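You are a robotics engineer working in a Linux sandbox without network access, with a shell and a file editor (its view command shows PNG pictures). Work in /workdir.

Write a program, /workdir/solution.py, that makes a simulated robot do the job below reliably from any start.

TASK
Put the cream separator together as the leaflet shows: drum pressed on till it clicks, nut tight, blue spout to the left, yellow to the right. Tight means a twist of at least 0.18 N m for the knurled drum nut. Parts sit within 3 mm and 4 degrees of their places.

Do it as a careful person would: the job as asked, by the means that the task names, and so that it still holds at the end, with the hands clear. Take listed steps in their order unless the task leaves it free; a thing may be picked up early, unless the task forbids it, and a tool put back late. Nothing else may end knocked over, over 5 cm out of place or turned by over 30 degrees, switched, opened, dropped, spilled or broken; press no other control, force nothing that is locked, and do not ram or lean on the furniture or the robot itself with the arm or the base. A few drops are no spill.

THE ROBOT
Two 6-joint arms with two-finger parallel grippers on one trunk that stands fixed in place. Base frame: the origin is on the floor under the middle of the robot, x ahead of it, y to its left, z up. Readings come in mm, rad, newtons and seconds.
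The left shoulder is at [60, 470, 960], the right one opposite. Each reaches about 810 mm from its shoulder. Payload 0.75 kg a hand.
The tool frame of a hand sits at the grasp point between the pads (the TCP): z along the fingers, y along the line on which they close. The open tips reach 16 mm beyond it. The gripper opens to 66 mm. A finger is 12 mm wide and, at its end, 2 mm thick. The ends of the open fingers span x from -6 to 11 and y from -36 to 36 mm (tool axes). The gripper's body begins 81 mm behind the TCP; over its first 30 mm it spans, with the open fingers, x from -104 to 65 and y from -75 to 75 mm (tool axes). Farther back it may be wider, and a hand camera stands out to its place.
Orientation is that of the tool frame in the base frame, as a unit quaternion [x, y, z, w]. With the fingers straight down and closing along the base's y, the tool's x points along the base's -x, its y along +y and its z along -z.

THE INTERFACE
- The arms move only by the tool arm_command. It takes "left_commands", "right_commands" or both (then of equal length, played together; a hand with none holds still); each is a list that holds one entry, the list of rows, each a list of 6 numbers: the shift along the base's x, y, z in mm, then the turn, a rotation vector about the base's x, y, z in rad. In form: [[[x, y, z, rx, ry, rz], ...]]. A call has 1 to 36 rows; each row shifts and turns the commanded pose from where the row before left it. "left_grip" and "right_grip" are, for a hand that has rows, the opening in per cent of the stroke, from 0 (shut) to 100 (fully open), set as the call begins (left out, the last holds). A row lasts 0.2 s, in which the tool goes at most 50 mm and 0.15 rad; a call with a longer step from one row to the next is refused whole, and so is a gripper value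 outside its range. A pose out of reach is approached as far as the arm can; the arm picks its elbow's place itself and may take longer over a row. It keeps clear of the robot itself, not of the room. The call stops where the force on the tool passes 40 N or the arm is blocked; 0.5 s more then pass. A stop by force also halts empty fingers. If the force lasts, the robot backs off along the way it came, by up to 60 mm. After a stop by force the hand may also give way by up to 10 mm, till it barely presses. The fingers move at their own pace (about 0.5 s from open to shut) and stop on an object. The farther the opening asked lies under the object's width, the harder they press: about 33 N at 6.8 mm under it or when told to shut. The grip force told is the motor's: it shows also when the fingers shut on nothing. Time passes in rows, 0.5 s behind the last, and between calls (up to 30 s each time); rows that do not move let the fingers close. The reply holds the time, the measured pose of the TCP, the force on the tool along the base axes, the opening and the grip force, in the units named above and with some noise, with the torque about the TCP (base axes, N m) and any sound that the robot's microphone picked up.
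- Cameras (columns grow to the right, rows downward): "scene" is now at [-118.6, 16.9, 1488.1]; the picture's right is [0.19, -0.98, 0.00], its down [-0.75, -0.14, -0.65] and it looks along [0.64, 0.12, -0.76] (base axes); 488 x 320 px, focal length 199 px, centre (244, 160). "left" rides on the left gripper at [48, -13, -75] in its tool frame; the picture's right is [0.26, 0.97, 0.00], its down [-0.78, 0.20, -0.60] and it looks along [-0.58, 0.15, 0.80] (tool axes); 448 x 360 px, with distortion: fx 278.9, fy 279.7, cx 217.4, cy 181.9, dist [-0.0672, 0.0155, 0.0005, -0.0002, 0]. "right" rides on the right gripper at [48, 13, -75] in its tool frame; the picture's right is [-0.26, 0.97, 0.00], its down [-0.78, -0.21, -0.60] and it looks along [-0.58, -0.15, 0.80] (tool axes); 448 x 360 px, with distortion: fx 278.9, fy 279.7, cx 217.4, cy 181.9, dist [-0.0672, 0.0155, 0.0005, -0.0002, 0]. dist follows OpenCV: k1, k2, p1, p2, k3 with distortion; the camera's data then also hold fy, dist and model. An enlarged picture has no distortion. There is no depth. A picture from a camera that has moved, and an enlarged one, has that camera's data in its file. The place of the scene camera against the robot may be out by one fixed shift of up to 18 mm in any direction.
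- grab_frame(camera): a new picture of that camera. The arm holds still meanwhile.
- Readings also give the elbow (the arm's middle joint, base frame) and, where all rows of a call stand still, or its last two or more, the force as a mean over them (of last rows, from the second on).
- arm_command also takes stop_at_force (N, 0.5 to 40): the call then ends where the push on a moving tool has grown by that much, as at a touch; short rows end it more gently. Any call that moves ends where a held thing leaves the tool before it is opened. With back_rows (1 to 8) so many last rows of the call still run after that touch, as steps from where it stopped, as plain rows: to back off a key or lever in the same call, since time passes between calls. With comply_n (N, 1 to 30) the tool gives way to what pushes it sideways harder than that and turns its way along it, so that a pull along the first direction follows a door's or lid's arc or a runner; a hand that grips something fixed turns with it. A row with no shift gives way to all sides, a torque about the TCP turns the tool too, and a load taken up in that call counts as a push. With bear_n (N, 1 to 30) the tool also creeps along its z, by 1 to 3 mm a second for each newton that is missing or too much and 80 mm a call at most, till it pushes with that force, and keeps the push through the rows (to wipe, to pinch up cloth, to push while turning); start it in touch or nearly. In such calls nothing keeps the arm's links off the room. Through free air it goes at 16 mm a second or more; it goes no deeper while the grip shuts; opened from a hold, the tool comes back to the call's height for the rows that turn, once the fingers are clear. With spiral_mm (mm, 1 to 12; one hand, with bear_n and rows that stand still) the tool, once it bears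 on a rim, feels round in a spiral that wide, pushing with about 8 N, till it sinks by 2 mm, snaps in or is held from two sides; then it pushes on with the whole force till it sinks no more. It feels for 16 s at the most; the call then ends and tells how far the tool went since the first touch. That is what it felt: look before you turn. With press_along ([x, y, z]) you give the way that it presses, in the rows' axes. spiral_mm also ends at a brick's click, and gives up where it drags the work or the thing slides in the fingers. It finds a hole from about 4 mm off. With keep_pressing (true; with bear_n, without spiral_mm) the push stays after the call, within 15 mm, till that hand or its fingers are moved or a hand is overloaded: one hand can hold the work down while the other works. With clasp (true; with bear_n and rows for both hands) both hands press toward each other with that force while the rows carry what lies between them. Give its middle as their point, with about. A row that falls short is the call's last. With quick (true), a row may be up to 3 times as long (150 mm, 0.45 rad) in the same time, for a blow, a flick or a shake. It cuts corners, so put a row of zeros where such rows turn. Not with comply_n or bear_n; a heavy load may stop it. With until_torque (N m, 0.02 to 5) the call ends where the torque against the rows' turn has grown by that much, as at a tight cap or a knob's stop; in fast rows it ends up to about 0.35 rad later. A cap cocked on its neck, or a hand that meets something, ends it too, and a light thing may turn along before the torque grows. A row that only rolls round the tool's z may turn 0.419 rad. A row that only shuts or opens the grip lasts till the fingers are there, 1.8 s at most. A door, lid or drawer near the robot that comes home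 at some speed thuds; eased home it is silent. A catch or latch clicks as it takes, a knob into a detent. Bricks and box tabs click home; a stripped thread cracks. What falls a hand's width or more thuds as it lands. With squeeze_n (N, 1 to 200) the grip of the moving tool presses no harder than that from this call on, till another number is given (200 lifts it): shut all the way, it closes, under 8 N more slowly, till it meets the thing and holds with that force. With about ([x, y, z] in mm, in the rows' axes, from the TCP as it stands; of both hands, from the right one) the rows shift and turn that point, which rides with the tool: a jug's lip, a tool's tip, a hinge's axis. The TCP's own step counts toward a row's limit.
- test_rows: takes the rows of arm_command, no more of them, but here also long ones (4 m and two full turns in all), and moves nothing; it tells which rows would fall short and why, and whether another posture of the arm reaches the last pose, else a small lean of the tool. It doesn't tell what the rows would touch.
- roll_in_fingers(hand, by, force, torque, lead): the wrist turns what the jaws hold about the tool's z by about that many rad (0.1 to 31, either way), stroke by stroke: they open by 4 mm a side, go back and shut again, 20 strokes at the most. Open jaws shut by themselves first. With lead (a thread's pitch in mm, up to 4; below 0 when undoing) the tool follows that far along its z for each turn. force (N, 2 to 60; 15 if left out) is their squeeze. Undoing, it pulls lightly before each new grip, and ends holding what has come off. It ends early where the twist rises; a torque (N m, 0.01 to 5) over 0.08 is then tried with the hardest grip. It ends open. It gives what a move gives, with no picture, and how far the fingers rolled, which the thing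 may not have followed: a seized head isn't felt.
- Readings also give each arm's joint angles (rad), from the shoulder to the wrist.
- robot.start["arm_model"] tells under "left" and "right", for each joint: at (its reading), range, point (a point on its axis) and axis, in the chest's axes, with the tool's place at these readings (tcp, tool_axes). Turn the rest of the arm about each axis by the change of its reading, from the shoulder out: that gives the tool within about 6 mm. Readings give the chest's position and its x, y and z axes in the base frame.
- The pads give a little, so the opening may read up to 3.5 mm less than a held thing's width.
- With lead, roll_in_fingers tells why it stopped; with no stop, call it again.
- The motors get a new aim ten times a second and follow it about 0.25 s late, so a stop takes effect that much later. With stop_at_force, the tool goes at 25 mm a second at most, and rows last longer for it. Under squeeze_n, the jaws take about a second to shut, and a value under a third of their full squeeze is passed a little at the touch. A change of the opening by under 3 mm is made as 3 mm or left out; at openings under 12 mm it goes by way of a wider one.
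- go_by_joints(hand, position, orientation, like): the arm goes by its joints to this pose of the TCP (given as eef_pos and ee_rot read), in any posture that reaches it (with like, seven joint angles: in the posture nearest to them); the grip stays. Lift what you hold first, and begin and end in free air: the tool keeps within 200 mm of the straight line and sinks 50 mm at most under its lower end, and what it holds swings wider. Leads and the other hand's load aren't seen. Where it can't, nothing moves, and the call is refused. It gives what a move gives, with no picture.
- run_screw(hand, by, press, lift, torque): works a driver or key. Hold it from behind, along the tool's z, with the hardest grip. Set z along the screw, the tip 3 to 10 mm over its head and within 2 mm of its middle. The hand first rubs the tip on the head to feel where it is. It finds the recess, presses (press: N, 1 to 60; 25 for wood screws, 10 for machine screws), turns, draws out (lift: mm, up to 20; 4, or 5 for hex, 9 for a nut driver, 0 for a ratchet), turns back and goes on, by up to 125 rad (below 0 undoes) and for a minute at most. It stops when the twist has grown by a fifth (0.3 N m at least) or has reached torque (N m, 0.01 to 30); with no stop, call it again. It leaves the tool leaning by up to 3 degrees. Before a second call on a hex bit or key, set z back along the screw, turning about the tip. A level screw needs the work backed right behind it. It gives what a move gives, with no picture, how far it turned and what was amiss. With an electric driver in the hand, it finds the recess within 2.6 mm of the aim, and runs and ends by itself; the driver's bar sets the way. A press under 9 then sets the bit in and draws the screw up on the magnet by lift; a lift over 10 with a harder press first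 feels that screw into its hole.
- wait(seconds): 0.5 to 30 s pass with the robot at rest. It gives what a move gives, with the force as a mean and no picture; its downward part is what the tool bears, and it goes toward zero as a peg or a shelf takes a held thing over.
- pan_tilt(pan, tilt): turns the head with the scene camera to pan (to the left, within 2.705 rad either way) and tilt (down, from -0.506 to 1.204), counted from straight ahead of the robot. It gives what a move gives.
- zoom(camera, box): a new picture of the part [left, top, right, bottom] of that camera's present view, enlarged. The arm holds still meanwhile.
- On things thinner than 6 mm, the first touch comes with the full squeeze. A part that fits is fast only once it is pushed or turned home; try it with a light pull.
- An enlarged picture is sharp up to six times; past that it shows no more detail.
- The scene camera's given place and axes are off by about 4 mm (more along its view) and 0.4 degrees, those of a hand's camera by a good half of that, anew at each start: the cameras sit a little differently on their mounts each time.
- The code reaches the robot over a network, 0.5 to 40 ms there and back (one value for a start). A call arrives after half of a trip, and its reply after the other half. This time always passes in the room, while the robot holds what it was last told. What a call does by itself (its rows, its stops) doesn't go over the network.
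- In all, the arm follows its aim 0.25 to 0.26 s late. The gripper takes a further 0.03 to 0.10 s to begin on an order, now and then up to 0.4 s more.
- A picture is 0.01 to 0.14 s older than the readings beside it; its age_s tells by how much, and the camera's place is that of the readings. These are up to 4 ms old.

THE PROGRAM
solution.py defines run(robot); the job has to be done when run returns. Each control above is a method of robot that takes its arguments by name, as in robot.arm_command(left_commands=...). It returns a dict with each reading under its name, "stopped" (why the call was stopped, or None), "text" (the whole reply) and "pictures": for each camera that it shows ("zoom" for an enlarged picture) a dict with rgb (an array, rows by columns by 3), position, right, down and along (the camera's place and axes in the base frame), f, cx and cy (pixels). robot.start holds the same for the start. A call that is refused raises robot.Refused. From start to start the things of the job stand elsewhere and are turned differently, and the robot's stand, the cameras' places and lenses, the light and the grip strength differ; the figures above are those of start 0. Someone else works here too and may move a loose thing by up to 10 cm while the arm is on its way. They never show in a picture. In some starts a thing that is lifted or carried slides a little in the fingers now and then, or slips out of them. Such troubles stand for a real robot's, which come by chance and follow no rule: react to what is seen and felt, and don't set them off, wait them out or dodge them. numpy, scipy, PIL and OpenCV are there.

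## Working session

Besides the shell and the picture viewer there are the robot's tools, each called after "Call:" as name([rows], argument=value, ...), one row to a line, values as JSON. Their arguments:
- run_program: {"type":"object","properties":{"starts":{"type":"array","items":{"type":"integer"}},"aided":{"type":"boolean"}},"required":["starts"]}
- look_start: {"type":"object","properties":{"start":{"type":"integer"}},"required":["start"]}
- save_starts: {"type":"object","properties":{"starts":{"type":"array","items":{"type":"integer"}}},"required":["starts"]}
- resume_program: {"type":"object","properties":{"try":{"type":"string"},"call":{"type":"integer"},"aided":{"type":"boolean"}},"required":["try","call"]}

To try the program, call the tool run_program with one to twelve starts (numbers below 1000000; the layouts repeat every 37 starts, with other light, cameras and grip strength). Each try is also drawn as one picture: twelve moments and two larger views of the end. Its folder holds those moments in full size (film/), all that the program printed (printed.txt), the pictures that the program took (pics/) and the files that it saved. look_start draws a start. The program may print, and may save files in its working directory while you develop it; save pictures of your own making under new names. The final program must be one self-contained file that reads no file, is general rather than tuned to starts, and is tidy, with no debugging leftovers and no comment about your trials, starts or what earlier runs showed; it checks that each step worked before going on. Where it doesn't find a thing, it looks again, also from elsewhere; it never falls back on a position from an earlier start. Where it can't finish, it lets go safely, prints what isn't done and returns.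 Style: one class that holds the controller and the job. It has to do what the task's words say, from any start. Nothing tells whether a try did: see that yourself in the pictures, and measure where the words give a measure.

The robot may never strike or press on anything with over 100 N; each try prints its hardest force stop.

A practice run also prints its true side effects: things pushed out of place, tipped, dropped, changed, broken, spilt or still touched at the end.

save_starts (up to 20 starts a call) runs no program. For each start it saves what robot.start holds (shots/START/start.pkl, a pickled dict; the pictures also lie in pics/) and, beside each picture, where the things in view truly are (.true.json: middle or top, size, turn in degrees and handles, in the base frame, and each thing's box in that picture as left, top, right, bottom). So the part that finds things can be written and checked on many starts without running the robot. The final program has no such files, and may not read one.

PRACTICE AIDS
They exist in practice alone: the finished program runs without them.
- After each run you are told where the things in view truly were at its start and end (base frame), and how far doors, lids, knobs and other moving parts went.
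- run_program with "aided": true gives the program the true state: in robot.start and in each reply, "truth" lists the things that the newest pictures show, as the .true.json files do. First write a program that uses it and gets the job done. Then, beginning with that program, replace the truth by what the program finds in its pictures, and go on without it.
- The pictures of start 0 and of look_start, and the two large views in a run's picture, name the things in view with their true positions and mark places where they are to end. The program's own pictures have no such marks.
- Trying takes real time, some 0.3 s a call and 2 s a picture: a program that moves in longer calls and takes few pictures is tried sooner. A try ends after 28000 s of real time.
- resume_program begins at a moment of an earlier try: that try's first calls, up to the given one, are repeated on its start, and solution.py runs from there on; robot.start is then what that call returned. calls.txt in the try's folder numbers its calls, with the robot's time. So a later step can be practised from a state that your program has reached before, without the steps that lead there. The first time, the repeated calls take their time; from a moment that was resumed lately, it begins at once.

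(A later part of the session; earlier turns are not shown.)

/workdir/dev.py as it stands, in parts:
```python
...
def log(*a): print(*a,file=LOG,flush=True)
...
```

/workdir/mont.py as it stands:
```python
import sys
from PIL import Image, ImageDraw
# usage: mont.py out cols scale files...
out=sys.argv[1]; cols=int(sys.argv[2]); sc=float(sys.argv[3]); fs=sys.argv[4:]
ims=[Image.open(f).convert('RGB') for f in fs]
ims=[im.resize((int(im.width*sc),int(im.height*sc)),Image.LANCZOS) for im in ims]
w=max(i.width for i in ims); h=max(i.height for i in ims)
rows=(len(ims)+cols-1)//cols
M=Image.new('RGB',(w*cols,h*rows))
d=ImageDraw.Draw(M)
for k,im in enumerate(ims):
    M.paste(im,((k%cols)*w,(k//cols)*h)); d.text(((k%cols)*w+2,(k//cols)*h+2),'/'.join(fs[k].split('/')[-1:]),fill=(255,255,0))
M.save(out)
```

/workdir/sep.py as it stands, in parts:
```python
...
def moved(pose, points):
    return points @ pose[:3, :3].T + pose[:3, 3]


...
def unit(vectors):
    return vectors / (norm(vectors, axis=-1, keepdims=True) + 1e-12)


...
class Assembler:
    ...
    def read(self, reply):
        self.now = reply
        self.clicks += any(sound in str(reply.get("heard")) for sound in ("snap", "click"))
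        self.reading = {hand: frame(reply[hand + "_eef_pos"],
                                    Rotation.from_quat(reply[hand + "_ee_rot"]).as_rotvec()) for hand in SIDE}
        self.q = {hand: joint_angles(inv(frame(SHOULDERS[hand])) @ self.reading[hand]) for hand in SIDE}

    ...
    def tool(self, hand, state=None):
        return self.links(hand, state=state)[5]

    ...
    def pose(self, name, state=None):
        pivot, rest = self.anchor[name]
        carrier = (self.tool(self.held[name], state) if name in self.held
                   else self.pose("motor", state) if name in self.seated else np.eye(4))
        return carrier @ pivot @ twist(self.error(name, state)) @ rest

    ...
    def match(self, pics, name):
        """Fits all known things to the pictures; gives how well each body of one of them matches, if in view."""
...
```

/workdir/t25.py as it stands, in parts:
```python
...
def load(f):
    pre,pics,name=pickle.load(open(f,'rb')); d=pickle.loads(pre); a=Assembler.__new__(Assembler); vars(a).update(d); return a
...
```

View /workdir/v/a.png

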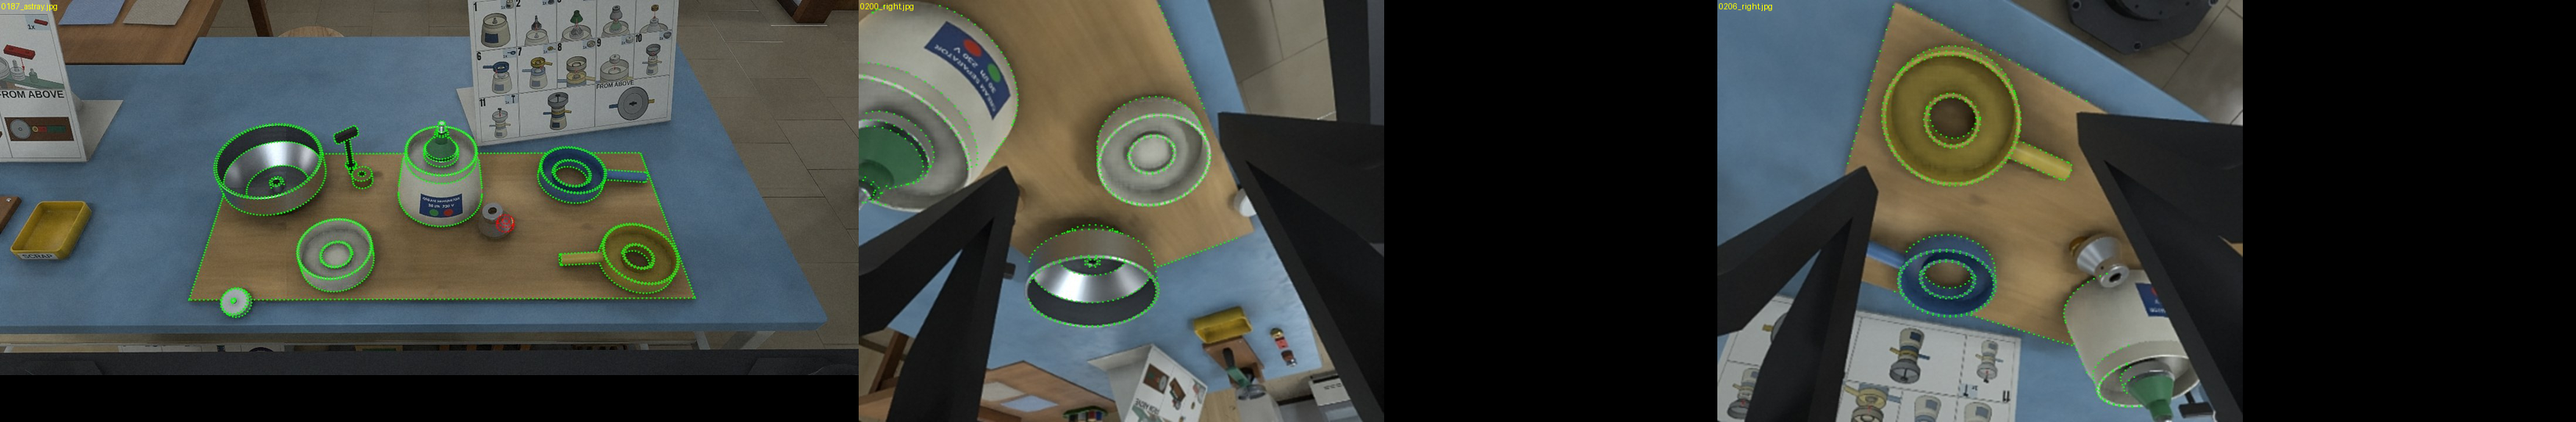

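```bash
cd /workdir; python - <<'E'
import re,glob
n=0
for f in sorted(glob.glob('runs/0[234]*_start*/log.txt')):
    L=open(f).read().split('\n'); n+=1
    for i,l in enumerate(L):
        if 'left the tool' in l and l.startswith('   !'):
            for k in range(i,min(i+60,len(L))):
                if L[k].startswith(('TRUE','STROKE')):
                    if L[k].startswith('TRUE'): print(f.split('/')[1],l[:40].split()[0],L[k][:95])
                    break
print(n)
E
for s in 70 104 94; do echo == $s; grep -E "^STROKE|left the tool" runs/043_start$s/log.txt | cut -c1-170; done
```

```text
032_start42 !105 TRUE cone [-161.   46.    0.] yaw -89.0 tilt 0 foot [ 0. 34.] motor [565.0, -125.0, 820.0] -90.
032_start42 !539 TRUE blue spout [  47.4 -203.1   -0. ] yaw 8.0 tilt 0 foot [ 0. 32.] motor [564.0, -125.0, 820.
035_start53 !716 TRUE bowl [ 19. 325.   0.] yaw 178.0 tilt 0 foot [ 0. 84.] motor [565.0, 77.0, 820.0] -90.0
035_start54 !52 TRUE drum [-206.    62.    -0.5] yaw -85.0 tilt 0 foot [ 0. 69.] motor [515.0, 75.0, 820.0] -90
038_start56 !48 TRUE drum [-226.    18.    -1.5] yaw -3.0 tilt 15 foot [-9. 74.] motor [565.0, 75.0, 820.0] -90
041_start66 !658 TRUE bowl [ 39. 309.   0.] yaw -101.0 tilt 0 foot [ 0. 84.] motor [466.0, -76.0, 820.0] -90.0
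043_start83 !167 TRUE cover [-74. -90.   6.] yaw -100.0 tilt 13 foot [-2. 58.] motor [515.0, -25.0, 820.0] -90.0
67
== 70
STROKE ((0, 9), 8, 0) 0.1 h173.1 rel 289 z936 motor [565.0, -75.0] -90 helper [ 1  0 20] [-15.   36.5 130.5]
STROKE ((0, 9), 8, 0) 0.07 h173.1 rel 260 z936 motor [565.0, -75.0] -90 helper [-1  0 19] [-15.   36.4 130.5]
STROKE ((0, 9), 8, 0) 0.12 h172.9 rel 235 z936 motor [565.0, -75.0] -90 helper [ 0  1 20] [-15.   36.4 130.4]
STROKE ((0, 9), 8, 0) 0.12 h172.8 rel 205 z936 motor [565.0, -75.0] -90 helper [ 0  1 19] [-15.   36.5 130.4]
STROKE ((0, 9), 8, 0) 0.09 h172.6 rel 175 z936 motor [565.0, -75.0] -90 helper [ 0  0 18] [-15.1  36.5 130.4]
STROKE ((0, 9), 8, 0) 0.08 h172.4 rel 144 z936 motor [565.0, -75.0] -90 helper [-1  1 19] [-14.9  36.5 130.4]
STROKE ((0, 9), 8, 0) 0.09 h172.3 rel 112 z936 motor [565.0, -75.0] -90 helper [ 1  1 19] [-15.   36.5 130.4]
STROKE ((0, 9), 8, 0) 0.12 h172.1 rel 85 z935 motor [565.0, -75.0] -90 helper [ 0  1 19] [-15.   36.5 130.4]
STROKE ((0, 9), 8, 0) 0.11 h171.9 rel 55 z935 motor [565.0, -75.0] -90 helper [ 0  0 18] [-15.   36.5 130.4]
STROKE ((0, 9), 8, 0) 0.1 h171.8 rel 24 z935 motor [565.0, -75.0] -90 helper [-1  0 19] [-14.9  36.5 130.4]
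STROKE ((0, 9), 8, 0) 0.08 h171.7 rel 348 z935 motor [565.0, -75.0] -90 helper [ 0  1 20] [-14.9  36.5 130.4]
STROKE ((0, 9), 8, 0) 0.11 h171.5 rel 318 z935 motor [565.0, -75.0] -90 helper [ 0  0 19] [-14.8  36.6 130.4]
STROKE ((0, 9), 8, 0) 0.09 h171.4 rel 295 z935 motor [565.0, -75.0] -90 helper [ 0  0 19] [-14.9  36.7 130.4]
STROKE ((0, 9), 8, 0) 0.08 h171.3 rel 265 z935 motor [565.0, -75.0] -90 helper [ 0  0 19] [-14.8  36.6 130.3]
STROKE ((0, 9), 8, 0) 0.08 h171.1 rel 234 z934 motor [565.0, -75.0] -90 helper [ 0  1 19] [-14.7  36.7 130.3]
STROKE ((0, 9), 8, 0) 0.08 h170.9 rel 205 z934 motor [565.0, -75.0] -90 helper [ 0  0 18] [-14.7  36.7 130.3]
STROKE ((0, 9), 8, 0) 0.07 h170.7 rel 172 z934 motor [565.0, -75.0] -90 helper [ 0  0 18] [-14.8  36.6 130.3]
STROKE ((0, 9), 8, 0) 0.08 h170.6 rel 145 z934 motor [565.0, -75.0] -90 helper [ 0  0 19] [-14.6  36.4 130.3]
STROKE ((0, 9), 8, 0) 0.05 h170.4 rel 113 z934 motor [565.0, -75.0] -90 helper [ 0  0 18] [-14.7  36.4 130.3]
STROKE ((0, 9), 8, 0) 0.07 h170.3 rel 84 z934 motor [565.0, -75.0] -90 helper [ 1  0 18] [-14.7  36.5 130.3]
STROKE ((0, 9), 8, 0) 0.14 h170.1 rel 55 z934 motor [565.0, -75.0] -90 helper [ 0  0 19] [-14.4  36.4 130.3]
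STROKE ((0, 9), 8, 0) 0.11 h170.0 rel 23 z933 motor [565.0, -75.0] -90 helper [ 0  0 19] [-14.2  36.5 130.3]
STROKE ((0, 9), 8, 0) 0.09 h169.9 rel 355 z933 motor [565.0, -74.0] -90 helper [ 0  0 19] [-14.2  36.5 130.3]
STROKE ((0, 9), 8, 0) 0.07 h169.8 rel 325 z933 motor [565.0, -74.0] -90 helper [ 0  0 19] [-14.3  36.5 130.3]
STROKE ((0, 9), 8, 0) 0.08 h169.6 rel 294 z933 motor [565.0, -74.0] -90 helper [ 1  0 18] [-14.1  36.4 130.3]
STROKE ((0, 9), 8, 0) 0.06 h169.4 rel 265 z933 motor [565.0, -74.0] -90 helper [ 1 -1 19] [-14.2  36.3 130.3]
STROKE ((0, 9), 8, 0) 0.05 h169.3 rel 235 z933 motor [565.0, -74.0] -90 helper [ 1  0 19] [-14.2  36.2 130.3]
STROKE ((0, 9), 8, 0) 0.11 h169.2 rel 205 z933 motor [565.0, -74.0] -90 helper [ 1  0 17] [-14.2  36.3 130.3]
STROKE ((0, 9), 8, 0) 0.04 h169.0 rel 176 z932 motor [565.0, -74.0] -90 helper [ 1  0 18] [-14.2  36.5 130.2]
STROKE ((0, 9), 8, 0) 0.11 h168.9 rel 146 z932 motor [565.0, -74.0] -90 helper [ 0  0 18] [-14.3  36.6 130.2]
STROKE ((0, 9), 8, 0) 0.12 h168.7 rel 104 z932 motor [565.0, -74.0] -90 helper [ 0  0 18] [-14.3  36.6 130.1]
STROKE ((0, 9), 8, 0) 0.06 h168.4 rel 85 z932 motor [565.0, -74.0] -90 helper [ 0  0 19] [-14.3  36.6 130.1]
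STROKE ((0, 9), 8, 0) 0.08 h168.4 rel 56 z932 motor [565.0, -74.0] -90 helper [ 0  0 19] [-13.9  36.5 130.1]
STROKE ((0, 9), 8, 0) 0.13 h168.2 rel 24 z932 motor [565.0, -74.0] -90 helper [ 0  0 18] [-13.9  36.5 130.1]
STROKE ((0, 9), 8, 0) 0.08 h168.1 rel 355 z932 motor [565.0, -74.0] -90 helper [ 1  0 19] [-13.9  36.3 130.1]
STROKE ((0, 9), 8, 0) -0.03 h168.0 rel 324 z931 motor [565.0, -74.0] -90 helper [ 1 -1 18] [-13.9  36.3 130.1]
STROKE ((0, 9), 8, 0) 0.07 h167.8 rel 297 z931 motor [565.0, -74.0] -90 helper [ 1 -1 19] [-14.   36.2 130.1]
STROKE ((0, 9), 8, 0) 0.07 h167.6 rel 258 z931 motor [565.0, -74.0] -90 helper [ 0 -1 20] [-14.   36.5 130.1]
STROKE ((0, 9), 8, 0) None h167.4 rel 256 z931 motor [565.0, -74.0] -90 helper [-1  0 18] [-13.9  36.3 130.1]
STROKE ((0, 8), 8, 0) 0.14 h167.4 rel 225 z931 motor [565.0, -74.0] -90 helper [ 0  1 20] [-15.6  36.3 130.5]
   !512 arm_command stopped in row 3 (right hand): the held thing left the tool; the commanded pose is now the measured one stopped in row 3 (right hand): the held thing 
STROKE ((0, 8), 8, 0) None h167.3 rel 214 z931 motor [565.0, -74.0] -90 helper [ 2 -2 -1] [-15.1  35.9 130.5]
STROKE ((0, 9), 8, 0) 0.11 h167.2 rel 166 z931 motor [565.0, -74.0] -90 helper [-1  2 20] [-15.2  37.  131.1]
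STROKE ((0, 9), 8, 0) 0.14 h167.0 rel 133 z930 motor [565.0, -74.0] -90 helper [-1  2 20] [-15.1  37.1 131.1]
STROKE ((0, 9), 8, 0) 0.11 h166.8 rel 102 z930 motor [565.0, -74.0] -90 helper [-1  2 20] [-15.   37.2 131.1]
STROKE ((0, 9), 8, 0) 0.12 h166.7 rel 59 z930 motor [565.0, -75.0] -90 helper [-1  2 20] [-15.   37.1 131.1]
STROKE ((0, 9), 8, 0) 0.09 h166.5 rel 13 z930 motor [565.0, -75.0] -90 helper [-1  2 21] [-14.9  37.2 131.1]
STROKE ((0, 9), 8, 0) 0.09 h166.3 rel 333 z930 motor [565.0, -75.0] -90 helper [ 0  1 20] [-14.8  37.2 131. ]
STROKE ((0, 9), 8, 0) 0.12 h166.1 rel 285 z929 motor [565.0, -75.0] -90 helper [ 0  2 20] [-15.1  37.4 131.1]
STROKE ((0, 9), 8, 0) 0.06 h165.8 rel 252 z929 motor [565.0, -75.0] -90 helper [-1  1 20] [-15.   37.4 131.1]
STROKE ((0, 9), 8, 0) 0.08 h165.6 rel 220 z929 motor [565.0, -75.0] -90 helper [ 0  1 20] [-14.9  37.6 131.1]
STROKE ((0, 9), 8, 0) 0.07 h165.5 rel 164 z929 motor [565.0, -75.0] -90 helper [ 0  1 20] [-14.9  37.4 131.1]
STROKE ((0, 9), 8, 0) 0.08 h165.1 rel 133 z929 motor [565.0, -75.0] -90 helper [-1  0 20] [-14.9  37.4 131.1]
STROKE ((0, 9), 8, 0) 0.09 h165.0 rel 103 z929 motor [565.0, -75.0] -90 helper [-1  2 20] [-14.9  37.4 131.1]
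STROKE ((0, 9), 8, 0) 0.08 h164.9 rel 73 z928 motor [565.0, -75.0] -90 helper [ 0  1 20] [-14.9  37.5 131.1]
STROKE ((0, 9), 8, 0) 0.07 h164.8 rel 43 z928 motor [565.0, -75.0] -90 helper [ 0  0 19] [-14.9  37.4 131.1]
STROKE ((0, 9), 8, 0) 0.07 h164.6 rel 14 z928 motor [565.0, -75.0] -90 helper [ 1  0 20] [-14.9  37.4 131.1]
STROKE ((0, 9), 8, 0) 0.11 h164.5 rel 338 z928 motor [565.0, -75.0] -90 helper [ 1  2 19] [-15.2  37.4 131.1]
STROKE (range(1, 8, 2), 200, 2) 0.13 h164.4 rel 308 z928 motor [565.0, -75.0] -90 helper [-1  3 20] [-15.2  37.5 131. ]
STROKE ((0, 9), 8, 0) 0.1 h164.3 rel 262 z928 motor [565.0, -75.0] -90 helper [ 0  0 19] [-15.2  37.4 131. ]
STROKE (range(1, 8, 2), 200, 2) 0.08 h164.0 rel 232 z927 motor [565.0, -75.0] -90 helper [-1  2 21] [-15.2  37.5 131. ]
STROKE ((0, 9), 8, 0) 0.09 h163.9 rel 194 z927 motor [565.0, -75.0] -90 helper [ 0  0 19] [-15.2  37.5 131. ]
STROKE (range(1, 8, 2), 200, 2) 0.17 h163.4 rel 165 z927 motor [565.0, -75.0] -90 helper [ 0  2 20] [-15.1  37.9 131. ]
STROKE ((0, 9), 8, 0) 0.14 h163.4 rel 132 z927 motor [565.0, -75.0] -90 helper [ 0  1 20] [-15.4  37.8 131. ]
STROKE (range(1, 8, 2), 200, 2) 0.16 h163.3 rel 102 z927 motor [565.0, -75.0] -90 helper [-1  2 19] [-15.3  37.8 130.9]
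STROKE ((0, 9), 8, 0) 0.11 h163.2 rel 61 z927 motor [565.0, -75.0] -90 helper [-1  1 19] [-15.3  37.8 131. ]
STROKE (range(1, 8, 2), 200, 2) 0.09 h163.1 rel 28 z926 motor [565.0, -75.0] -90 helper [-1  1 20] [-15.2  37.6 130.9]
STROKE ((0, 9), 8, 0) 0.09 h162.9 rel 345 z926 motor [565.0, -75.0] -90 helper [ 1  0 20] [-15.3  37.5 131. ]
STROKE (range(1, 8, 2), 200, 2) 0.36 h162.6 rel 326 z926 motor [565.0, -75.0] -90 helper [ 0  1 20] [-15.1  37.5 130.9]
STROKE (range(1, 8, 2), 200, 2) 0.33 h162.5 rel 323 z926 motor [565.0, -75.0] -90 helper [ 1  0 19] [-15.1  37.3 130.9]
== 104
STROKE ((0, 14), 8, 0) 0.07 h173.0 rel 318 z936 motor [514.0, -124.0] -90 helper [ 2 -1 20] [-10.8  37.7 131.5]
STROKE ((0, 14), 8, 0) 0.12 h173.8 rel 251 z936 motor [514.0, -124.0] -90 helper [ 1  0 19] [-10.7  38.1 131.5]
STROKE ((0, 14), 8, 0) 0.11 h172.5 rel 192 z936 motor [514.0, -124.0] -90 helper [ 1 -1 19] [-11.1  37.8 131.9]
STROKE ((0, 14), 8, 0) 0.09 h172.2 rel 136 z936 motor [514.0, -124.0] -90 helper [ 1  0 19] [-11.3  37.9 131.9]
STROKE ((0, 14), 8, 0) 0.11 h172.0 rel 78 z935 motor [514.0, -124.0] -90 helper [ 1  0 19] [-11.   38.  131.9]
STROKE ((0, 14), 8, 0) 0.05 h171.5 rel 8 z935 motor [514.0, -124.0] -90 helper [ 1  0 19] [-11.3  37.6 131.8]
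STROKE ((0, 14), 8, 0) 0.07 h171.3 rel 311 z935 motor [514.0, -124.0] -90 helper [ 0  0 19] [-11.2  37.6 131.7]
STROKE ((0, 14), 8, 0) 0.06 h171.1 rel 248 z934 motor [514.0, -124.0] -90 helper [ 1  0 20] [-11.3  37.8 131.7]
STROKE ((0, 14), 8, 0) 0.09 h170.4 rel 188 z934 motor [514.0, -124.0] -90 helper [ 1  1 19] [-11.6  37.7 131.7]
STROKE ((0, 14), 8, 0) 0.07 h170.2 rel 127 z934 motor [514.0, -124.0] -90 helper [ 1  0 20] [-11.5  37.6 131.7]
STROKE ((0, 14), 8, 0) 0.1 h169.8 rel 65 z933 motor [514.0, -124.0] -90 helper [ 1  0 20] [-11.5  37.7 131.7]
STROKE ((0, 14), 8, 0) 0.12 h169.3 rel 8 z933 motor [513.0, -124.0] -90 helper [ 0  0 19] [-11.6  37.8 131.7]
STROKE ((0, 14), 8, 0) 0.09 h169.1 rel 312 z933 motor [513.0, -124.0] -90 helper [ 1  1 19] [-11.5  38.  131.7]
STROKE ((0, 14), 8, 0) 0.06 h169.0 rel 250 z933 motor [514.0, -124.0] -90 helper [ 0  0 19] [-11.5  38.1 131.7]
STROKE ((0, 14), 8, 0) 0.11 h168.6 rel 191 z932 motor [514.0, -124.0] -90 helper [ 1  0 19] [-11.5  38.1 131.7]
STROKE ((0, 14), 8, 0) 0.09 h168.5 rel 137 z932 motor [513.0, -124.0] -90 helper [ 1  0 19] [-11.6  38.  131.7]
STROKE ((0, 14), 8, 0) 0.06 h168.1 rel 67 z932 motor [513.0, -124.0] -90 helper [ 0  0 20] [-11.6  38.1 131.9]
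STROKE ((0, 14), 8, 0) 0.1 h168.0 rel 4 z931 motor [513.0, -124.0] -90 helper [ 0  0 19] [-11.3  38.5 131.9]
STROKE ((0, 14), 8, 0) 0.08 h167.7 rel 304 z931 motor [513.0, -124.0] -90 helper [ 0  0 19] [-11.2  38.7 131.8]
STROKE ((0, 14), 8, 0) 0.11 h167.6 rel 246 z931 motor [513.0, -124.0] -90 helper [ 0  0 20] [-11.2  38.9 131.8]
STROKE ((0, 14), 8, 0) 0.05 h167.0 rel 185 z931 motor [513.0, -124.0] -90 helper [ 0  0 19] [-11.5  37.8 131.7]
STROKE ((0, 14), 8, 0) 0.08 h166.4 rel 124 z930 motor [513.0, -124.0] -90 helper [ 0  1 20] [-11.4  37.8 131.7]
STROKE ((0, 14), 8, 0) 0.07 h166.6 rel 66 z930 motor [513.0, -124.0] -90 helper [ 1 -1 19] [-11.4  38.1 131.7]
STROKE ((0, 14), 8, 0) 0.11 h166.0 rel 3 z930 motor [513.0, -124.0] -90 helper [ 0  0 19] [-11.8  37.9 131.7]
STROKE ((0, 14), 8, 0) 0.05 h165.7 rel 307 z929 motor [513.0, -124.0] -90 helper [ 0  0 19] [-11.7  38.  131.7]
STROKE ((0, 14), 8, 0) 0.04 h165.3 rel 245 z929 motor [513.0, -124.0] -90 helper [ 0  0 19] [-11.7  38.1 131.7]
STROKE ((0, 14), 8, 0) 0.1 h165.3 rel 185 z929 motor [513.0, -124.0] -90 helper [ 0  0 18] [-11.7  37.9 131.7]
STROKE ((0, 14), 8, 0) 0.09 h164.7 rel 123 z928 motor [513.0, -124.0] -90 helper [ 1  0 19] [-11.5  38.1 131.7]
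STROKE ((0, 14), 8, 0) 0.05 h164.3 rel 64 z928 motor [513.0, -124.0] -90 helper [ 0  0 19] [-11.4  38.3 131.7]
STROKE (range(4, 11, 2), 200, 2) 0.14 h164.5 rel 33 z928 motor [513.0, -124.0] -90 helper [ 0  1 20] [-11.   38.5 131.6]
STROKE ((0, 14), 8, 0) 0.09 h164.3 rel 335 z928 motor [513.0, -124.0] -90 helper [ 0  1 20] [-11.1  38.7 131.6]
STROKE (range(4, 11, 2), 200, 2) 0.16 h164.0 rel 302 z928 motor [513.0, -124.0] -90 helper [ 0  1 19] [-10.8  38.7 131.6]
STROKE ((0, 14), 8, 0) 0.09 h163.8 rel 247 z927 motor [513.0, -124.0] -90 helper [ 0  1 19] [-10.9  38.8 131.6]
STROKE (range(4, 11, 2), 200, 2) 0.17 h163.5 rel 216 z927 motor [513.0, -123.0] -90 helper [-1  2 20] [-10.5  39.  131.6]
STROKE ((0, 14), 8, 0) 0.08 h163.4 rel 162 z927 motor [513.0, -123.0] -90 helper [ 1  1 19] [-10.6  39.1 131.6]
STROKE (range(4, 11, 2), 200, 2) 0.15 h163.3 rel 133 z927 motor [513.0, -123.0] -90 helper [-1  1 20] [-10.   39.  131.6]
STROKE ((0, 14), 8, 0) 0.02 h163.2 rel 67 z926 motor [513.0, -123.0] -90 helper [ 2  0 19] [-10.2  39.  131.6]
STROKE (range(4, 11, 2), 200, 2) 0.16 h163.0 rel 37 z926 motor [513.0, -123.0] -90 helper [ 0  0 20] [ -9.8  38.8 131.6]
STROKE ((0, 14), 8, 0) 0.03 h163.1 rel 9 z926 motor [513.0, -123.0] -90 helper [ 1  0 18] [-10.3  39.  131.5]
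STROKE (range(4, 11, 2), 200, 2) 0.25 h162.6 rel 6 z926 motor [513.0, -123.0] -90 helper [-1  2 19] [-10.2  39.  131.4]
STROKE ((0, 14), 8, 0) 0.26 h162.8 rel 6 z926 motor [513.0, -123.0] -90 helper [ 0  0 18] [-10.4  38.9 131.5]
STROKE (range(4, 11, 2), 200, 2) 0.28 h162.7 rel 4 z926 motor [513.0, -123.0] -90 helper [ 0  1 20] [-10.2  38.8 131.5]
STROKE ((0, 14), 8, 0) 0.18 h162.8 rel 4 z926 motor [513.0, -124.0] -90 helper [ 1  0 19] [-10.4  38.8 131.5]
STROKE (range(4, 11, 2), 200, 2) 0.33 h162.5 rel 4 z926 motor [513.0, -124.0] -90 helper [ 0  0 19] [-10.1  38.7 131.5]
STROKE (range(4, 11, 2), 200, 2) 0.28 h162.6 rel 4 z926 motor [513.0, -124.0] -90 helper [ 0  0 19] [ -9.9  38.8 131.4]
   !531 arm_command stopped in row 14 (right hand): the held thing left the tool; the commanded pose is now the measured one stopped in row 14 (right hand): the held thin
STROKE ((0, 14), 8, 0) None h162.8 rel 4 z926 motor [513.0, -124.0] -90 helper [-2  2  1] [-10.3  38.8 132. ]
   !560 arm_command stopped in row 14 (right hand): the held thing left the tool; the commanded pose is now the measured one stopped in row 14 (right hand): the held thin
STROKE ((0, 19), 8, 0) None h162.8 rel 4 z926 motor [513.0, -124.0] -90 helper [0 0 0] [ -4.6  40.  131.6]
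STROKE ((0, 20), 8, 0) 0.04 h162.7 rel 4 z926 motor [513.0, -124.0] -90 helper [ 0  1 21] [ -4.3  40.7 131.3]
STROKE (range(7, 14, 2), 200, 2) 0.42 h162.8 rel 2 z926 motor [513.0, -124.0] -90 helper [ 0  1 20] [ -4.1  40.6 131.3]
STROKE (range(7, 14, 2), 200, 2) 0.42 h162.7 rel 2 z926 motor [513.0, -124.0] -90 helper [ 0  2 20] [ -4.   40.5 131.3]
== 94
STROKE ((0, 10), 8, 0) 0.07 h172.9 rel 105 z936 motor [615.0, -25.0] -90 helper [-1  2 19] [-12.1  39.6 130.9]
STROKE ((0, 10), 8, 0) 0.11 h172.8 rel 47 z936 motor [615.0, -25.0] -90 helper [ 3  0 19] [-12.   39.6 130.9]
STROKE ((0, 10), 8, 0) 0.07 h172.5 rel 14 z936 motor [615.0, -25.0] -90 helper [ 0  0 18] [-12.   39.7 130.9]
STROKE ((0, 10), 8, 0) 0.08 h172.9 rel 316 z936 motor [615.0, -25.0] -90 helper [ 1  1 18] [-11.7  39.9 130.9]
STROKE ((0, 10), 8, 0) 0.04 h172.0 rel 285 z936 motor [615.0, -25.0] -90 helper [ 1  0 19] [-13.3  40.  131.3]
STROKE ((0, 10), 8, 0) 0.07 h171.9 rel 252 z935 motor [615.0, -25.0] -90 helper [ 0  0 18] [-13.4  40.  131.3]
STROKE ((0, 10), 8, 0) 0.07 h171.8 rel 198 z935 motor [615.0, -25.0] -90 helper [ 0  1 18] [-13.4  39.9 131.3]
STROKE ((0, 10), 8, 0) 0.04 h171.8 rel 165 z935 motor [615.0, -25.0] -90 helper [ 0  1 19] [-13.3  39.9 131.3]
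STROKE ((0, 10), 8, 0) 0.12 h171.3 rel 110 z935 motor [615.0, -25.0] -90 helper [ 0  1 18] [-13.5  39.9 131.3]
STROKE ((0, 10), 8, 0) 0.07 h171.1 rel 73 z935 motor [615.0, -25.0] -90 helper [ 0  0 19] [-13.4  39.7 131.3]
STROKE ((0, 10), 8, 0) 0.05 h170.9 rel 18 z934 motor [615.0, -25.0] -90 helper [ 0  1 17] [-13.3  39.8 131.3]
STROKE ((0, 10), 8, 0) 0.09 h170.7 rel 343 z934 motor [615.0, -25.0] -90 helper [-1  1 18] [-13.1  39.6 131.2]
STROKE ((0, 10), 8, 0) 0.07 h170.5 rel 289 z934 motor [615.0, -25.0] -90 helper [ 0  2 18] [-13.2  39.6 131.2]
STROKE ((0, 10), 8, 0) 0.08 h170.2 rel 227 z934 motor [615.0, -25.0] -90 helper [-1  1 18] [-13.3  39.4 131.2]
STROKE ((0, 10), 8, 0) 0.07 h169.8 rel 195 z933 motor [615.0, -25.0] -90 helper [-1  2 18] [-13.1  39.4 131.2]
STROKE ((0, 10), 8, 0) 0.11 h169.7 rel 140 z933 motor [615.0, -25.0] -90 helper [-1  2 18] [-13.1  39.5 131.2]
STROKE ((0, 10), 8, 0) 0.08 h169.4 rel 107 z933 motor [615.0, -25.0] -90 helper [-1  0 19] [-13.1  39.3 131.2]
STROKE ((0, 10), 8, 0) 0.11 h169.2 rel 76 z933 motor [615.0, -25.0] -90 helper [-1  2 19] [-13.   39.3 131. ]
STROKE ((0, 10), 8, 0) 0.07 h169.1 rel 45 z933 motor [615.0, -25.0] -90 helper [ 1  0 18] [-13.   39.3 131. ]
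STROKE ((0, 10), 8, 0) 0.06 h168.9 rel 349 z932 motor [615.0, -25.0] -90 helper [ 0  1 19] [-13.   39.5 131. ]
STROKE ((0, 10), 8, 0) 0.04 h168.6 rel 320 z932 motor [615.0, -25.0] -90 helper [-1  0 18] [-12.9  39.4 131. ]
STROKE ((0, 10), 8, 0) 0.04 h168.5 rel 288 z932 motor [615.0, -25.0] -90 helper [-1  1 18] [-13.   39.4 131.1]
STROKE ((0, 10), 8, 0) 0.0 h168.3 rel 259 z932 motor [615.0, -25.0] -90 helper [-1  1 19] [-13.   39.3 131.1]
STROKE ((0, 10), 8, 0) 0.05 h168.2 rel 229 z932 motor [615.0, -25.0] -90 helper [ 0  1 18] [-12.9  39.4 131.1]
STROKE ((0, 10), 8, 0) 0.03 h168.0 rel 205 z932 motor [615.0, -25.0] -90 helper [ 0  0 19] [-12.9  39.3 131.1]
STROKE ((0, 10), 8, 0) 0.11 h167.9 rel 177 z932 motor [615.0, -25.0] -90 helper [ 0  2 18] [-13.   39.3 131.1]
STROKE ((0, 10), 8, 0) 0.1 h167.8 rel 145 z931 motor [615.0, -25.0] -90 helper [ 0  1 18] [-12.9  39.4 131.1]
STROKE ((0, 10), 8, 0) 0.05 h167.6 rel 116 z931 motor [615.0, -25.0] -90 helper [ 1  1 18] [-13.3  39.4 131.2]
STROKE ((0, 10), 8, 0) 0.05 h167.5 rel 87 z931 motor [615.0, -25.0] -90 helper [ 0  1 18] [-13.1  39.5 131.2]
STROKE ((0, 10), 8, 0) 0.04 h167.3 rel 56 z931 motor [615.0, -25.0] -90 helper [ 0  1 19] [-13.1  39.5 131.2]
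STROKE ((0, 10), 8, 0) 0.03 h167.2 rel 26 z931 motor [615.0, -25.0] -90 helper [ 0  0 18] [-13.   39.4 131.2]
STROKE ((0, 10), 8, 0) 0.08 h167.0 rel 357 z931 motor [615.0, -25.0] -90 helper [ 1  0 17] [-13.2  39.4 131.2]
STROKE ((0, 10), 8, 0) 0.07 h166.9 rel 329 z931 motor [615.0, -25.0] -90 helper [ 1  1 18] [-13.1  39.4 131.2]
STROKE ((0, 10), 8, 0) -0.05 h166.8 rel 297 z930 motor [615.0, -25.0] -90 helper [ 0  2 19] [-13.1  39.4 131.2]
STROKE ((0, 10), 8, 0) 0.04 h166.5 rel 268 z930 motor [615.0, -25.0] -90 helper [ 1  1 19] [-13.1  39.6 131.2]
STROKE ((0, 10), 8, 0) 0.09 h166.4 rel 238 z930 motor [615.0, -25.0] -90 helper [ 0  0 18] [-13.   39.5 131.1]
STROKE ((0, 10), 8, 0) 0.09 h166.3 rel 208 z930 motor [615.0, -25.0] -90 helper [ 0  0 18] [-13.1  39.4 131.1]
STROKE ((0, 10), 8, 0) 0.05 h166.2 rel 178 z930 motor [615.0, -25.0] -90 helper [ 0  1 18] [-13.1  39.5 131.1]
STROKE ((0, 10), 8, 0) 0.09 h166.0 rel 147 z930 motor [615.0, -25.0] -90 helper [ 1  0 18] [-13.1  39.6 131.1]
STROKE ((0, 10), 8, 0) 0.11 h165.9 rel 120 z929 motor [615.0, -25.0] -90 helper [ 0  1 18] [-13.1  39.6 131.1]
STROKE ((0, 10), 8, 0) 0.06 h165.7 rel 87 z929 motor [615.0, -25.0] -90 helper [-1  1 18] [-13.1  39.5 131.1]
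STROKE ((0, 10), 8, 0) 0.09 h165.5 rel 59 z929 motor [615.0, -25.0] -90 helper [ 0  1 18] [-13.   39.7 131.1]
STROKE ((0, 10), 8, 0) 0.05 h165.4 rel 28 z929 motor [615.0, -25.0] -90 helper [ 1  1 18] [-13.1  39.5 131.1]
STROKE ((0, 10), 8, 0) 0.01 h165.2 rel 358 z929 motor [615.0, -25.0] -90 helper [ 0  0 18] [-13.1  39.5 131.1]
STROKE ((0, 10), 8, 0) 0.04 h165.1 rel 325 z929 motor [615.0, -25.0] -90 helper [ 0  0 18] [-13.   39.6 131.1]
STROKE ((0, 10), 8, 0) 0.05 h164.9 rel 296 z929 motor [615.0, -25.0] -90 helper [ 0  0 18] [-13.   39.6 131.1]
STROKE ((0, 10), 8, 0) 0.09 h164.8 rel 268 z928 motor [615.0, -25.0] -90 helper [ 0  0 18] [-13.1  39.6 131.1]
STROKE ((0, 10), 8, 0) 0.1 h164.6 rel 238 z928 motor [615.0, -25.0] -90 helper [ 0  0 19] [-13.   39.6 131.1]
STROKE (range(2, 9, 2), 200, 2) 0.13 h164.5 rel 203 z928 motor [615.0, -25.0] -90 helper [-1  2 18] [-12.8  39.5 131. ]
STROKE ((0, 10), 8, 0) 0.07 h164.3 rel 179 z928 motor [615.0, -25.0] -90 helper [ 0  1 19] [-12.9  39.6 131. ]
STROKE (range(2, 9, 2), 200, 2) 0.11 h164.2 rel 145 z928 motor [615.0, -25.0] -90 helper [-2  2 20] [-12.8  39.7 131. ]
STROKE ((0, 10), 8, 0) 0.04 h164.0 rel 107 z928 motor [615.0, -25.0] -90 helper [ 0  1 18] [-12.9  39.7 131. ]
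STROKE (range(2, 9, 2), 200, 2) 0.1 h163.8 rel 81 z928 motor [615.0, -25.0] -90 helper [-4  4 18] [-12.7  39.8 131. ]
STROKE ((0, 10), 8, 0) 0.09 h163.6 rel 50 z927 motor [615.0, -25.0] -90 helper [-1  2 18] [-12.7  39.6 131. ]
STROKE (range(2, 9, 2), 200, 2) 0.11 h163.5 rel 20 z927 motor [615.0, -25.0] -90 helper [-2  2 20] [-12.5  39.8 131. ]
STROKE ((0, 10), 8, 0) 0.11 h163.3 rel 347 z927 motor [615.0, -25.0] -90 helper [ 0  1 19] [-12.6  39.6 131. ]
STROKE (range(2, 9, 2), 200, 2) 0.14 h163.2 rel 320 z927 motor [615.0, -25.0] -90 helper [-2  3 19] [-12.5  39.7 130.8]
STROKE ((0, 10), 8, 0) 0.07 h163.2 rel 297 z927 motor [615.0, -25.0] -90 helper [ 0  2 18] [-12.7  39.4 130.9]
STROKE (range(2, 9, 2), 200, 2) 0.11 h163.0 rel 264 z927 motor [616.0, -25.0] -90 helper [-2  2 19] [-12.4  39.6 130.8]
STROKE ((0, 10), 8, 0) 0.1 h162.8 rel 235 z927 motor [616.0, -25.0] -90 helper [ 0  0 17] [-12.4  39.5 130.9]
STROKE (range(2, 9, 2), 200, 2) 0.12 h162.8 rel 202 z926 motor [616.0, -25.0] -90 helper [-2  2 19] [-12.4  39.6 130.8]
STROKE ((0, 10), 8, 0) 0.09 h162.7 rel 176 z926 motor [616.0, -25.0] -90 helper [ 0  1 18] [-12.5  39.6 130.9]
STROKE (range(2, 9, 2), 200, 2) 0.17 h162.7 rel 151 z926 motor [616.0, -25.0] -90 helper [-3  2 18] [-12.4  39.9 130.8]
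STROKE ((0, 10), 8, 0) 0.12 h162.3 rel 150 z926 motor [616.0, -25.0] -90 helper [ 1  0 19] [-12.1  40.1 130.9]
STROKE (range(2, 9, 2), 200, 2) 0.4 h162.3 rel 149 z926 motor [616.0, -25.0] -90 helper [ 1  0 18] [-12.2  40.  130.9]
STROKE (range(2, 9, 2), 200, 2) 0.4 h162.3 rel 149 z926 motor [616.0, -25.0] -90 helper [ 2  0 17] [-12.3  40.  130.9]
```

```bash
cd /workdir; python mont.py v/a.png 3 0.65 runs/043_start72/ov/0826_right.jpg runs/043_start72/ov/0835_right.jpg runs/043_start72/ov/0835_left.jpg runs/043_start72/ov/0811_scene.jpg runs/043_start72/ov/0835_scene.jpg runs/043_start72/ov/0766b_scene.jpg; python - <<'E'
import pickle,numpy as np
R=pickle.load(open('/workdir/runs/043_start72/rec.pkl','rb'))
for n,k,kw,r in R:
    if 826<=n<=837 and k=='arm_command': print(n,r['right_eef_pos'],r['right_contact_force'],r['right_gripper_width'],r['left_eef_pos'])
E
```

```text
827 [428.3, -40.6, 1035.6] [-5.3, -5.8, -2.6] 30.0 [271.1, 523.6, 1103.0]
828 [428.2, -40.4, 1035.7] [-4.5, -5.3, -1.9] 30.0 [270.9, 523.6, 1102.9]
829 [428.2, -40.0, 1036.0] [-4.8, -4.9, -1.5] 30.0 [499.9, 86.9, 1027.9]
830 [428.7, -41.1, 1035.6] [-4.9, -5.9, -0.9] 2.7 [500.2, 85.9, 1028.7]
836 [429.6, -41.9, 1035.4] [6.4, 6.9, 2.9] 2.7 [500.3, 85.8, 1028.7]
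837 [429.3, -42.3, 1035.3] [6.9, 6.4, 2.8] 2.7 [500.3, 85.7, 1028.7]
```

View /workdir/v/a.png

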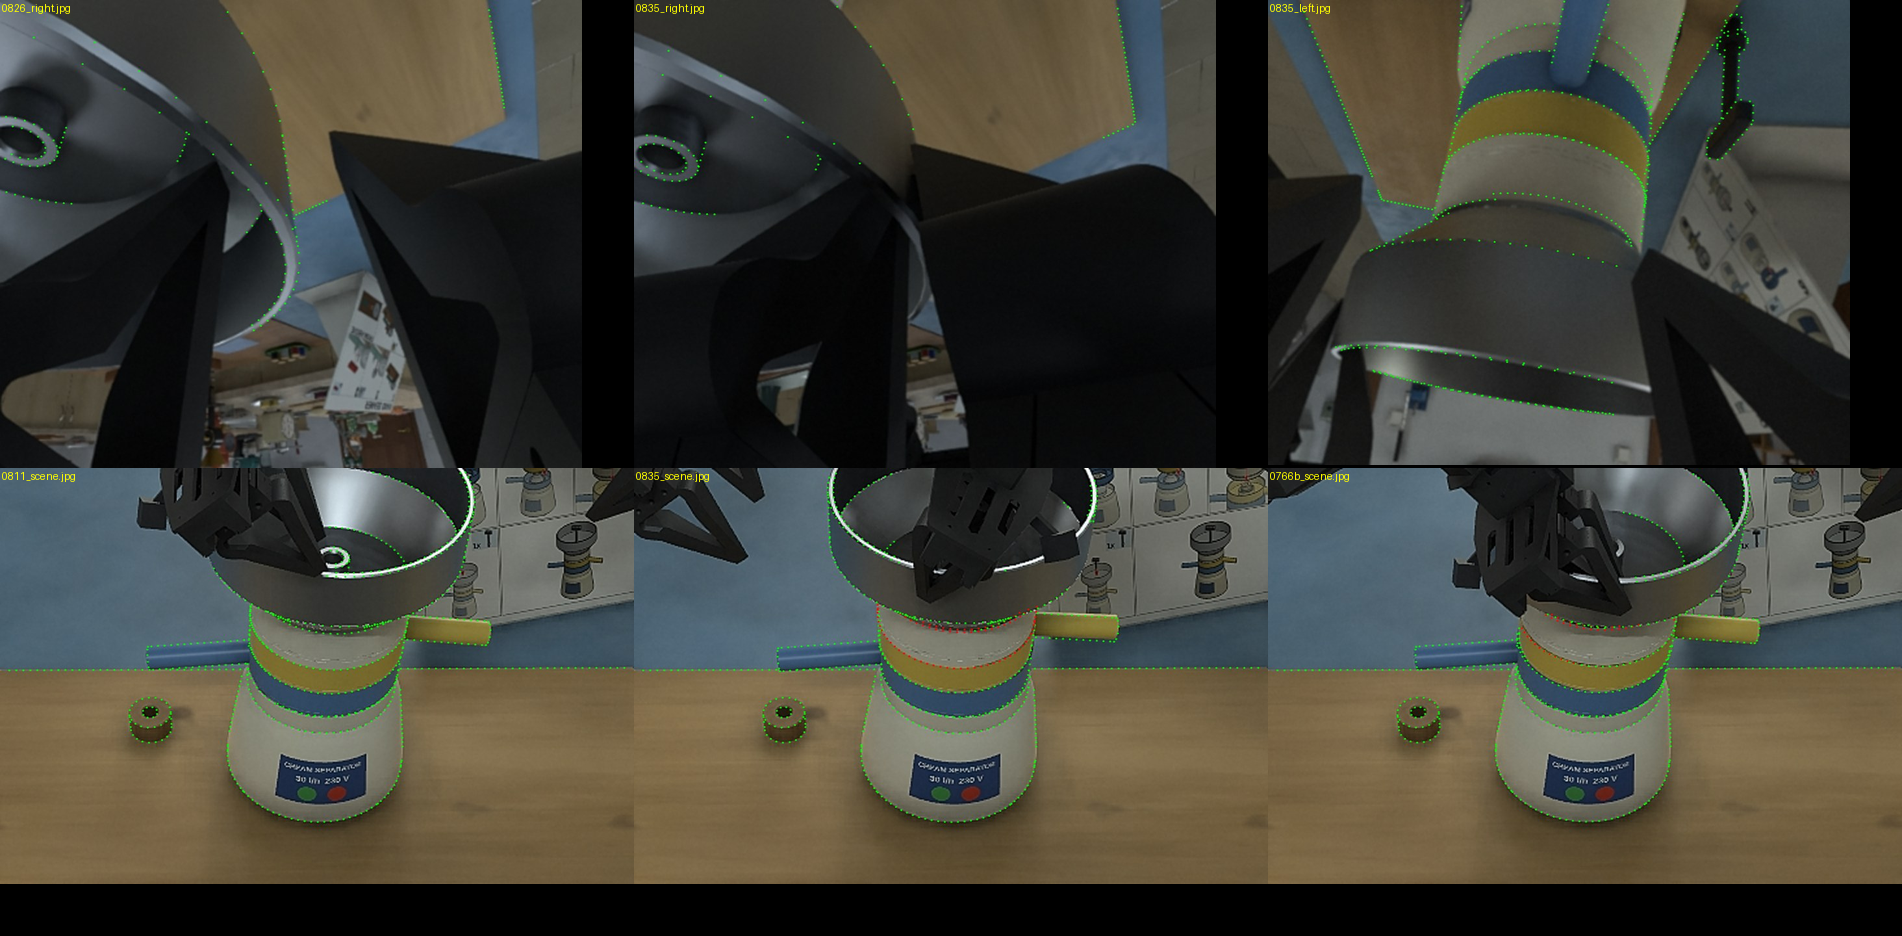

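```bash
cd /workdir; cat > t30.py <<'E'
from t25 import *
import glob,re,collections
D=collections.defaultdict(list)
for f in sorted(glob.glob('runs/04[013]_*/log.txt')):
    L=open(f).read().split('\n'); d=os.path.dirname(f)
    for i,l in enumerate(L):
        if re.match(r'  (\d+) grip ([lr]) 0 ->',l):
            ms=[]
            for k in range(i+1,min(i+40,len(L))):
                if re.match(r'  (\d+) grip ([lr]) (?!66)',L[k]) : break
                m2=re.match(r' (\d+) match (\D+?) q',L[k])
                if m2: ms.append(m2)
            if len(ms)<3 or ms[0][2] not in WIDE: continue
            b=load(f'{d}/ov/{ms[2][1]}.pkl'); name=ms[0][2]; mv=b.move
            if mv is None or name not in b.held or not mv.kind.wall: continue
            H=inv(b.pose(name))@b.tool(mv.hand)   # tool in the part, measured
            P=mv.hold
            # part in planned part frame
            X=P@inv(H); t=P[:3,0].copy(); t[2]=0
            tilt=np.degrees(np.arccos(-P[2,2])); fw=unit(np.r_[np.cross(P[:3,1],UP)[:2],0]); 
            if fw@(P[:3,2]-P[:3,0])<0: fw=-fw
            rad=unit(np.r_[P[:2,3]-(P[:2,3]@fw[:2])*fw[:2],0])
            c=moved(X,np.array([0,0,P[2,3]*0+ (83 if name=='bowl' else 30)]))
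            D[name,round(tilt)].append((c@fw,c@rad,c[2]-(83 if name=='bowl' else 30),np.degrees(X[:3,2]@fw),np.degrees(X[:3,2]@rad)))
for k in sorted(D): v=np.array(D[k]); print(k,len(v),v.mean(0).round(1),v.std(0).round(1))
E
OMP_NUM_THREADS=1 python t30.py
```

```text
('blue spout', 0) 23 [-0.9  0.1 -0.1  0.2  0.1] [2.4 0.2 2.7 0.8 0.3]
('blue spout', 15) 5 [ 0.9 -0.  -0.1  0.3 -0.5] [0.5 0.2 0.4 0.2 0.2]
('blue spout', 23) 14 [ 2.4  0.1 -1.2  0.6 -0.7] [1.5 0.2 1.4 0.8 1. ]
('blue spout', 30) 3 [ 4.5 -0.2  0.2  0.1 -0.3] [0.5 0.3 0.4 0.1 0.1]
('blue spout', 45) 1 [ 4.1  0.4 -4.5  1.7  0.2] [0. 0. 0. 0. 0.]
('bowl', 0) 5 [ 1.5 -0.1 -2.3  0.1 -1.1] [4.9 0.1 2.  0.7 0.2]
('bowl', 8) 5 [-2.   0.  -1.8 -0.2 -1.2] [4.5 0.2 0.5 0.4 0.2]
('bowl', 15) 2 [ 4.8  0.1 -0.   0.1 -0.6] [3.7 0.1 0.9 0.1 0.7]
('bowl', 23) 3 [6.9 0.2 1.  0.2 0.5] [0.5 0.3 0.8 0.1 0.4]
('bowl', 30) 6 [ 3.6 -0.1 -1.3  0.  -0.7] [2.  0.6 4.4 0.2 2.2]
('bowl', 38) 11 [ 0.9  0.  -0.9 -0.2 -0.4] [2.2 0.4 1.8 0.3 1.3]
('bowl', 45) 7 [-3.7  0.6 -0.7 -1.4  0. ] [1.2 0.4 1.  1.4 0.2]
('chamber', 0) 1 [-3.2  0.2  1.1 -0.1  0.4] [0. 0. 0. 0. 0.]
('chamber', 8) 2 [ 1.8  0.4 -1.8 -2.4 -0.5] [2.6 0.  2.3 2.  0.3]
('chamber', 15) 3 [ 1.9  0.3 -0.7 -0.1 -0.9] [0.3 0.3 0.7 0.2 0.2]
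('chamber', 23) 4 [ 4.4  0.2 -0.4 -0.1  0.1] [1.5 0.1 1.3 0.4 0.9]
('chamber', 30) 8 [ 4.8  0.2  0.4 -0.4  0.9] [1.  0.1 0.9 1.5 0.6]
('chamber', 38) 9 [ 3.4  0.2  0.7 -0.4  0.7] [1.  0.3 1.  0.6 0.9]
('chamber', 45) 1 [ 0.3  0.1  0.4 -0.   0.3] [0. 0. 0. 0. 0.]
('yellow spout', 0) 2 [-3.1  0.1 -0.8  0.6  0.5] [1.  0.2 0.8 0.1 0. ]
('yellow spout', 8) 1 [ 2.1  0.3 -0.3  0.3  0.5] [0. 0. 0. 0. 0.]
('yellow spout', 15) 1 [ 2.4  0.  -0.1 -0.1 -0.3] [0. 0. 0. 0. 0.]
('yellow spout', 23) 3 [4.2 0.2 0.1 0.2 0.6] [1.9 0.2 1.7 0.1 1.4]
('yellow spout', 45) 1 [ 2.1  0.7  3.2 -0.1  2.5] [0. 0. 0. 0. 0.]
```

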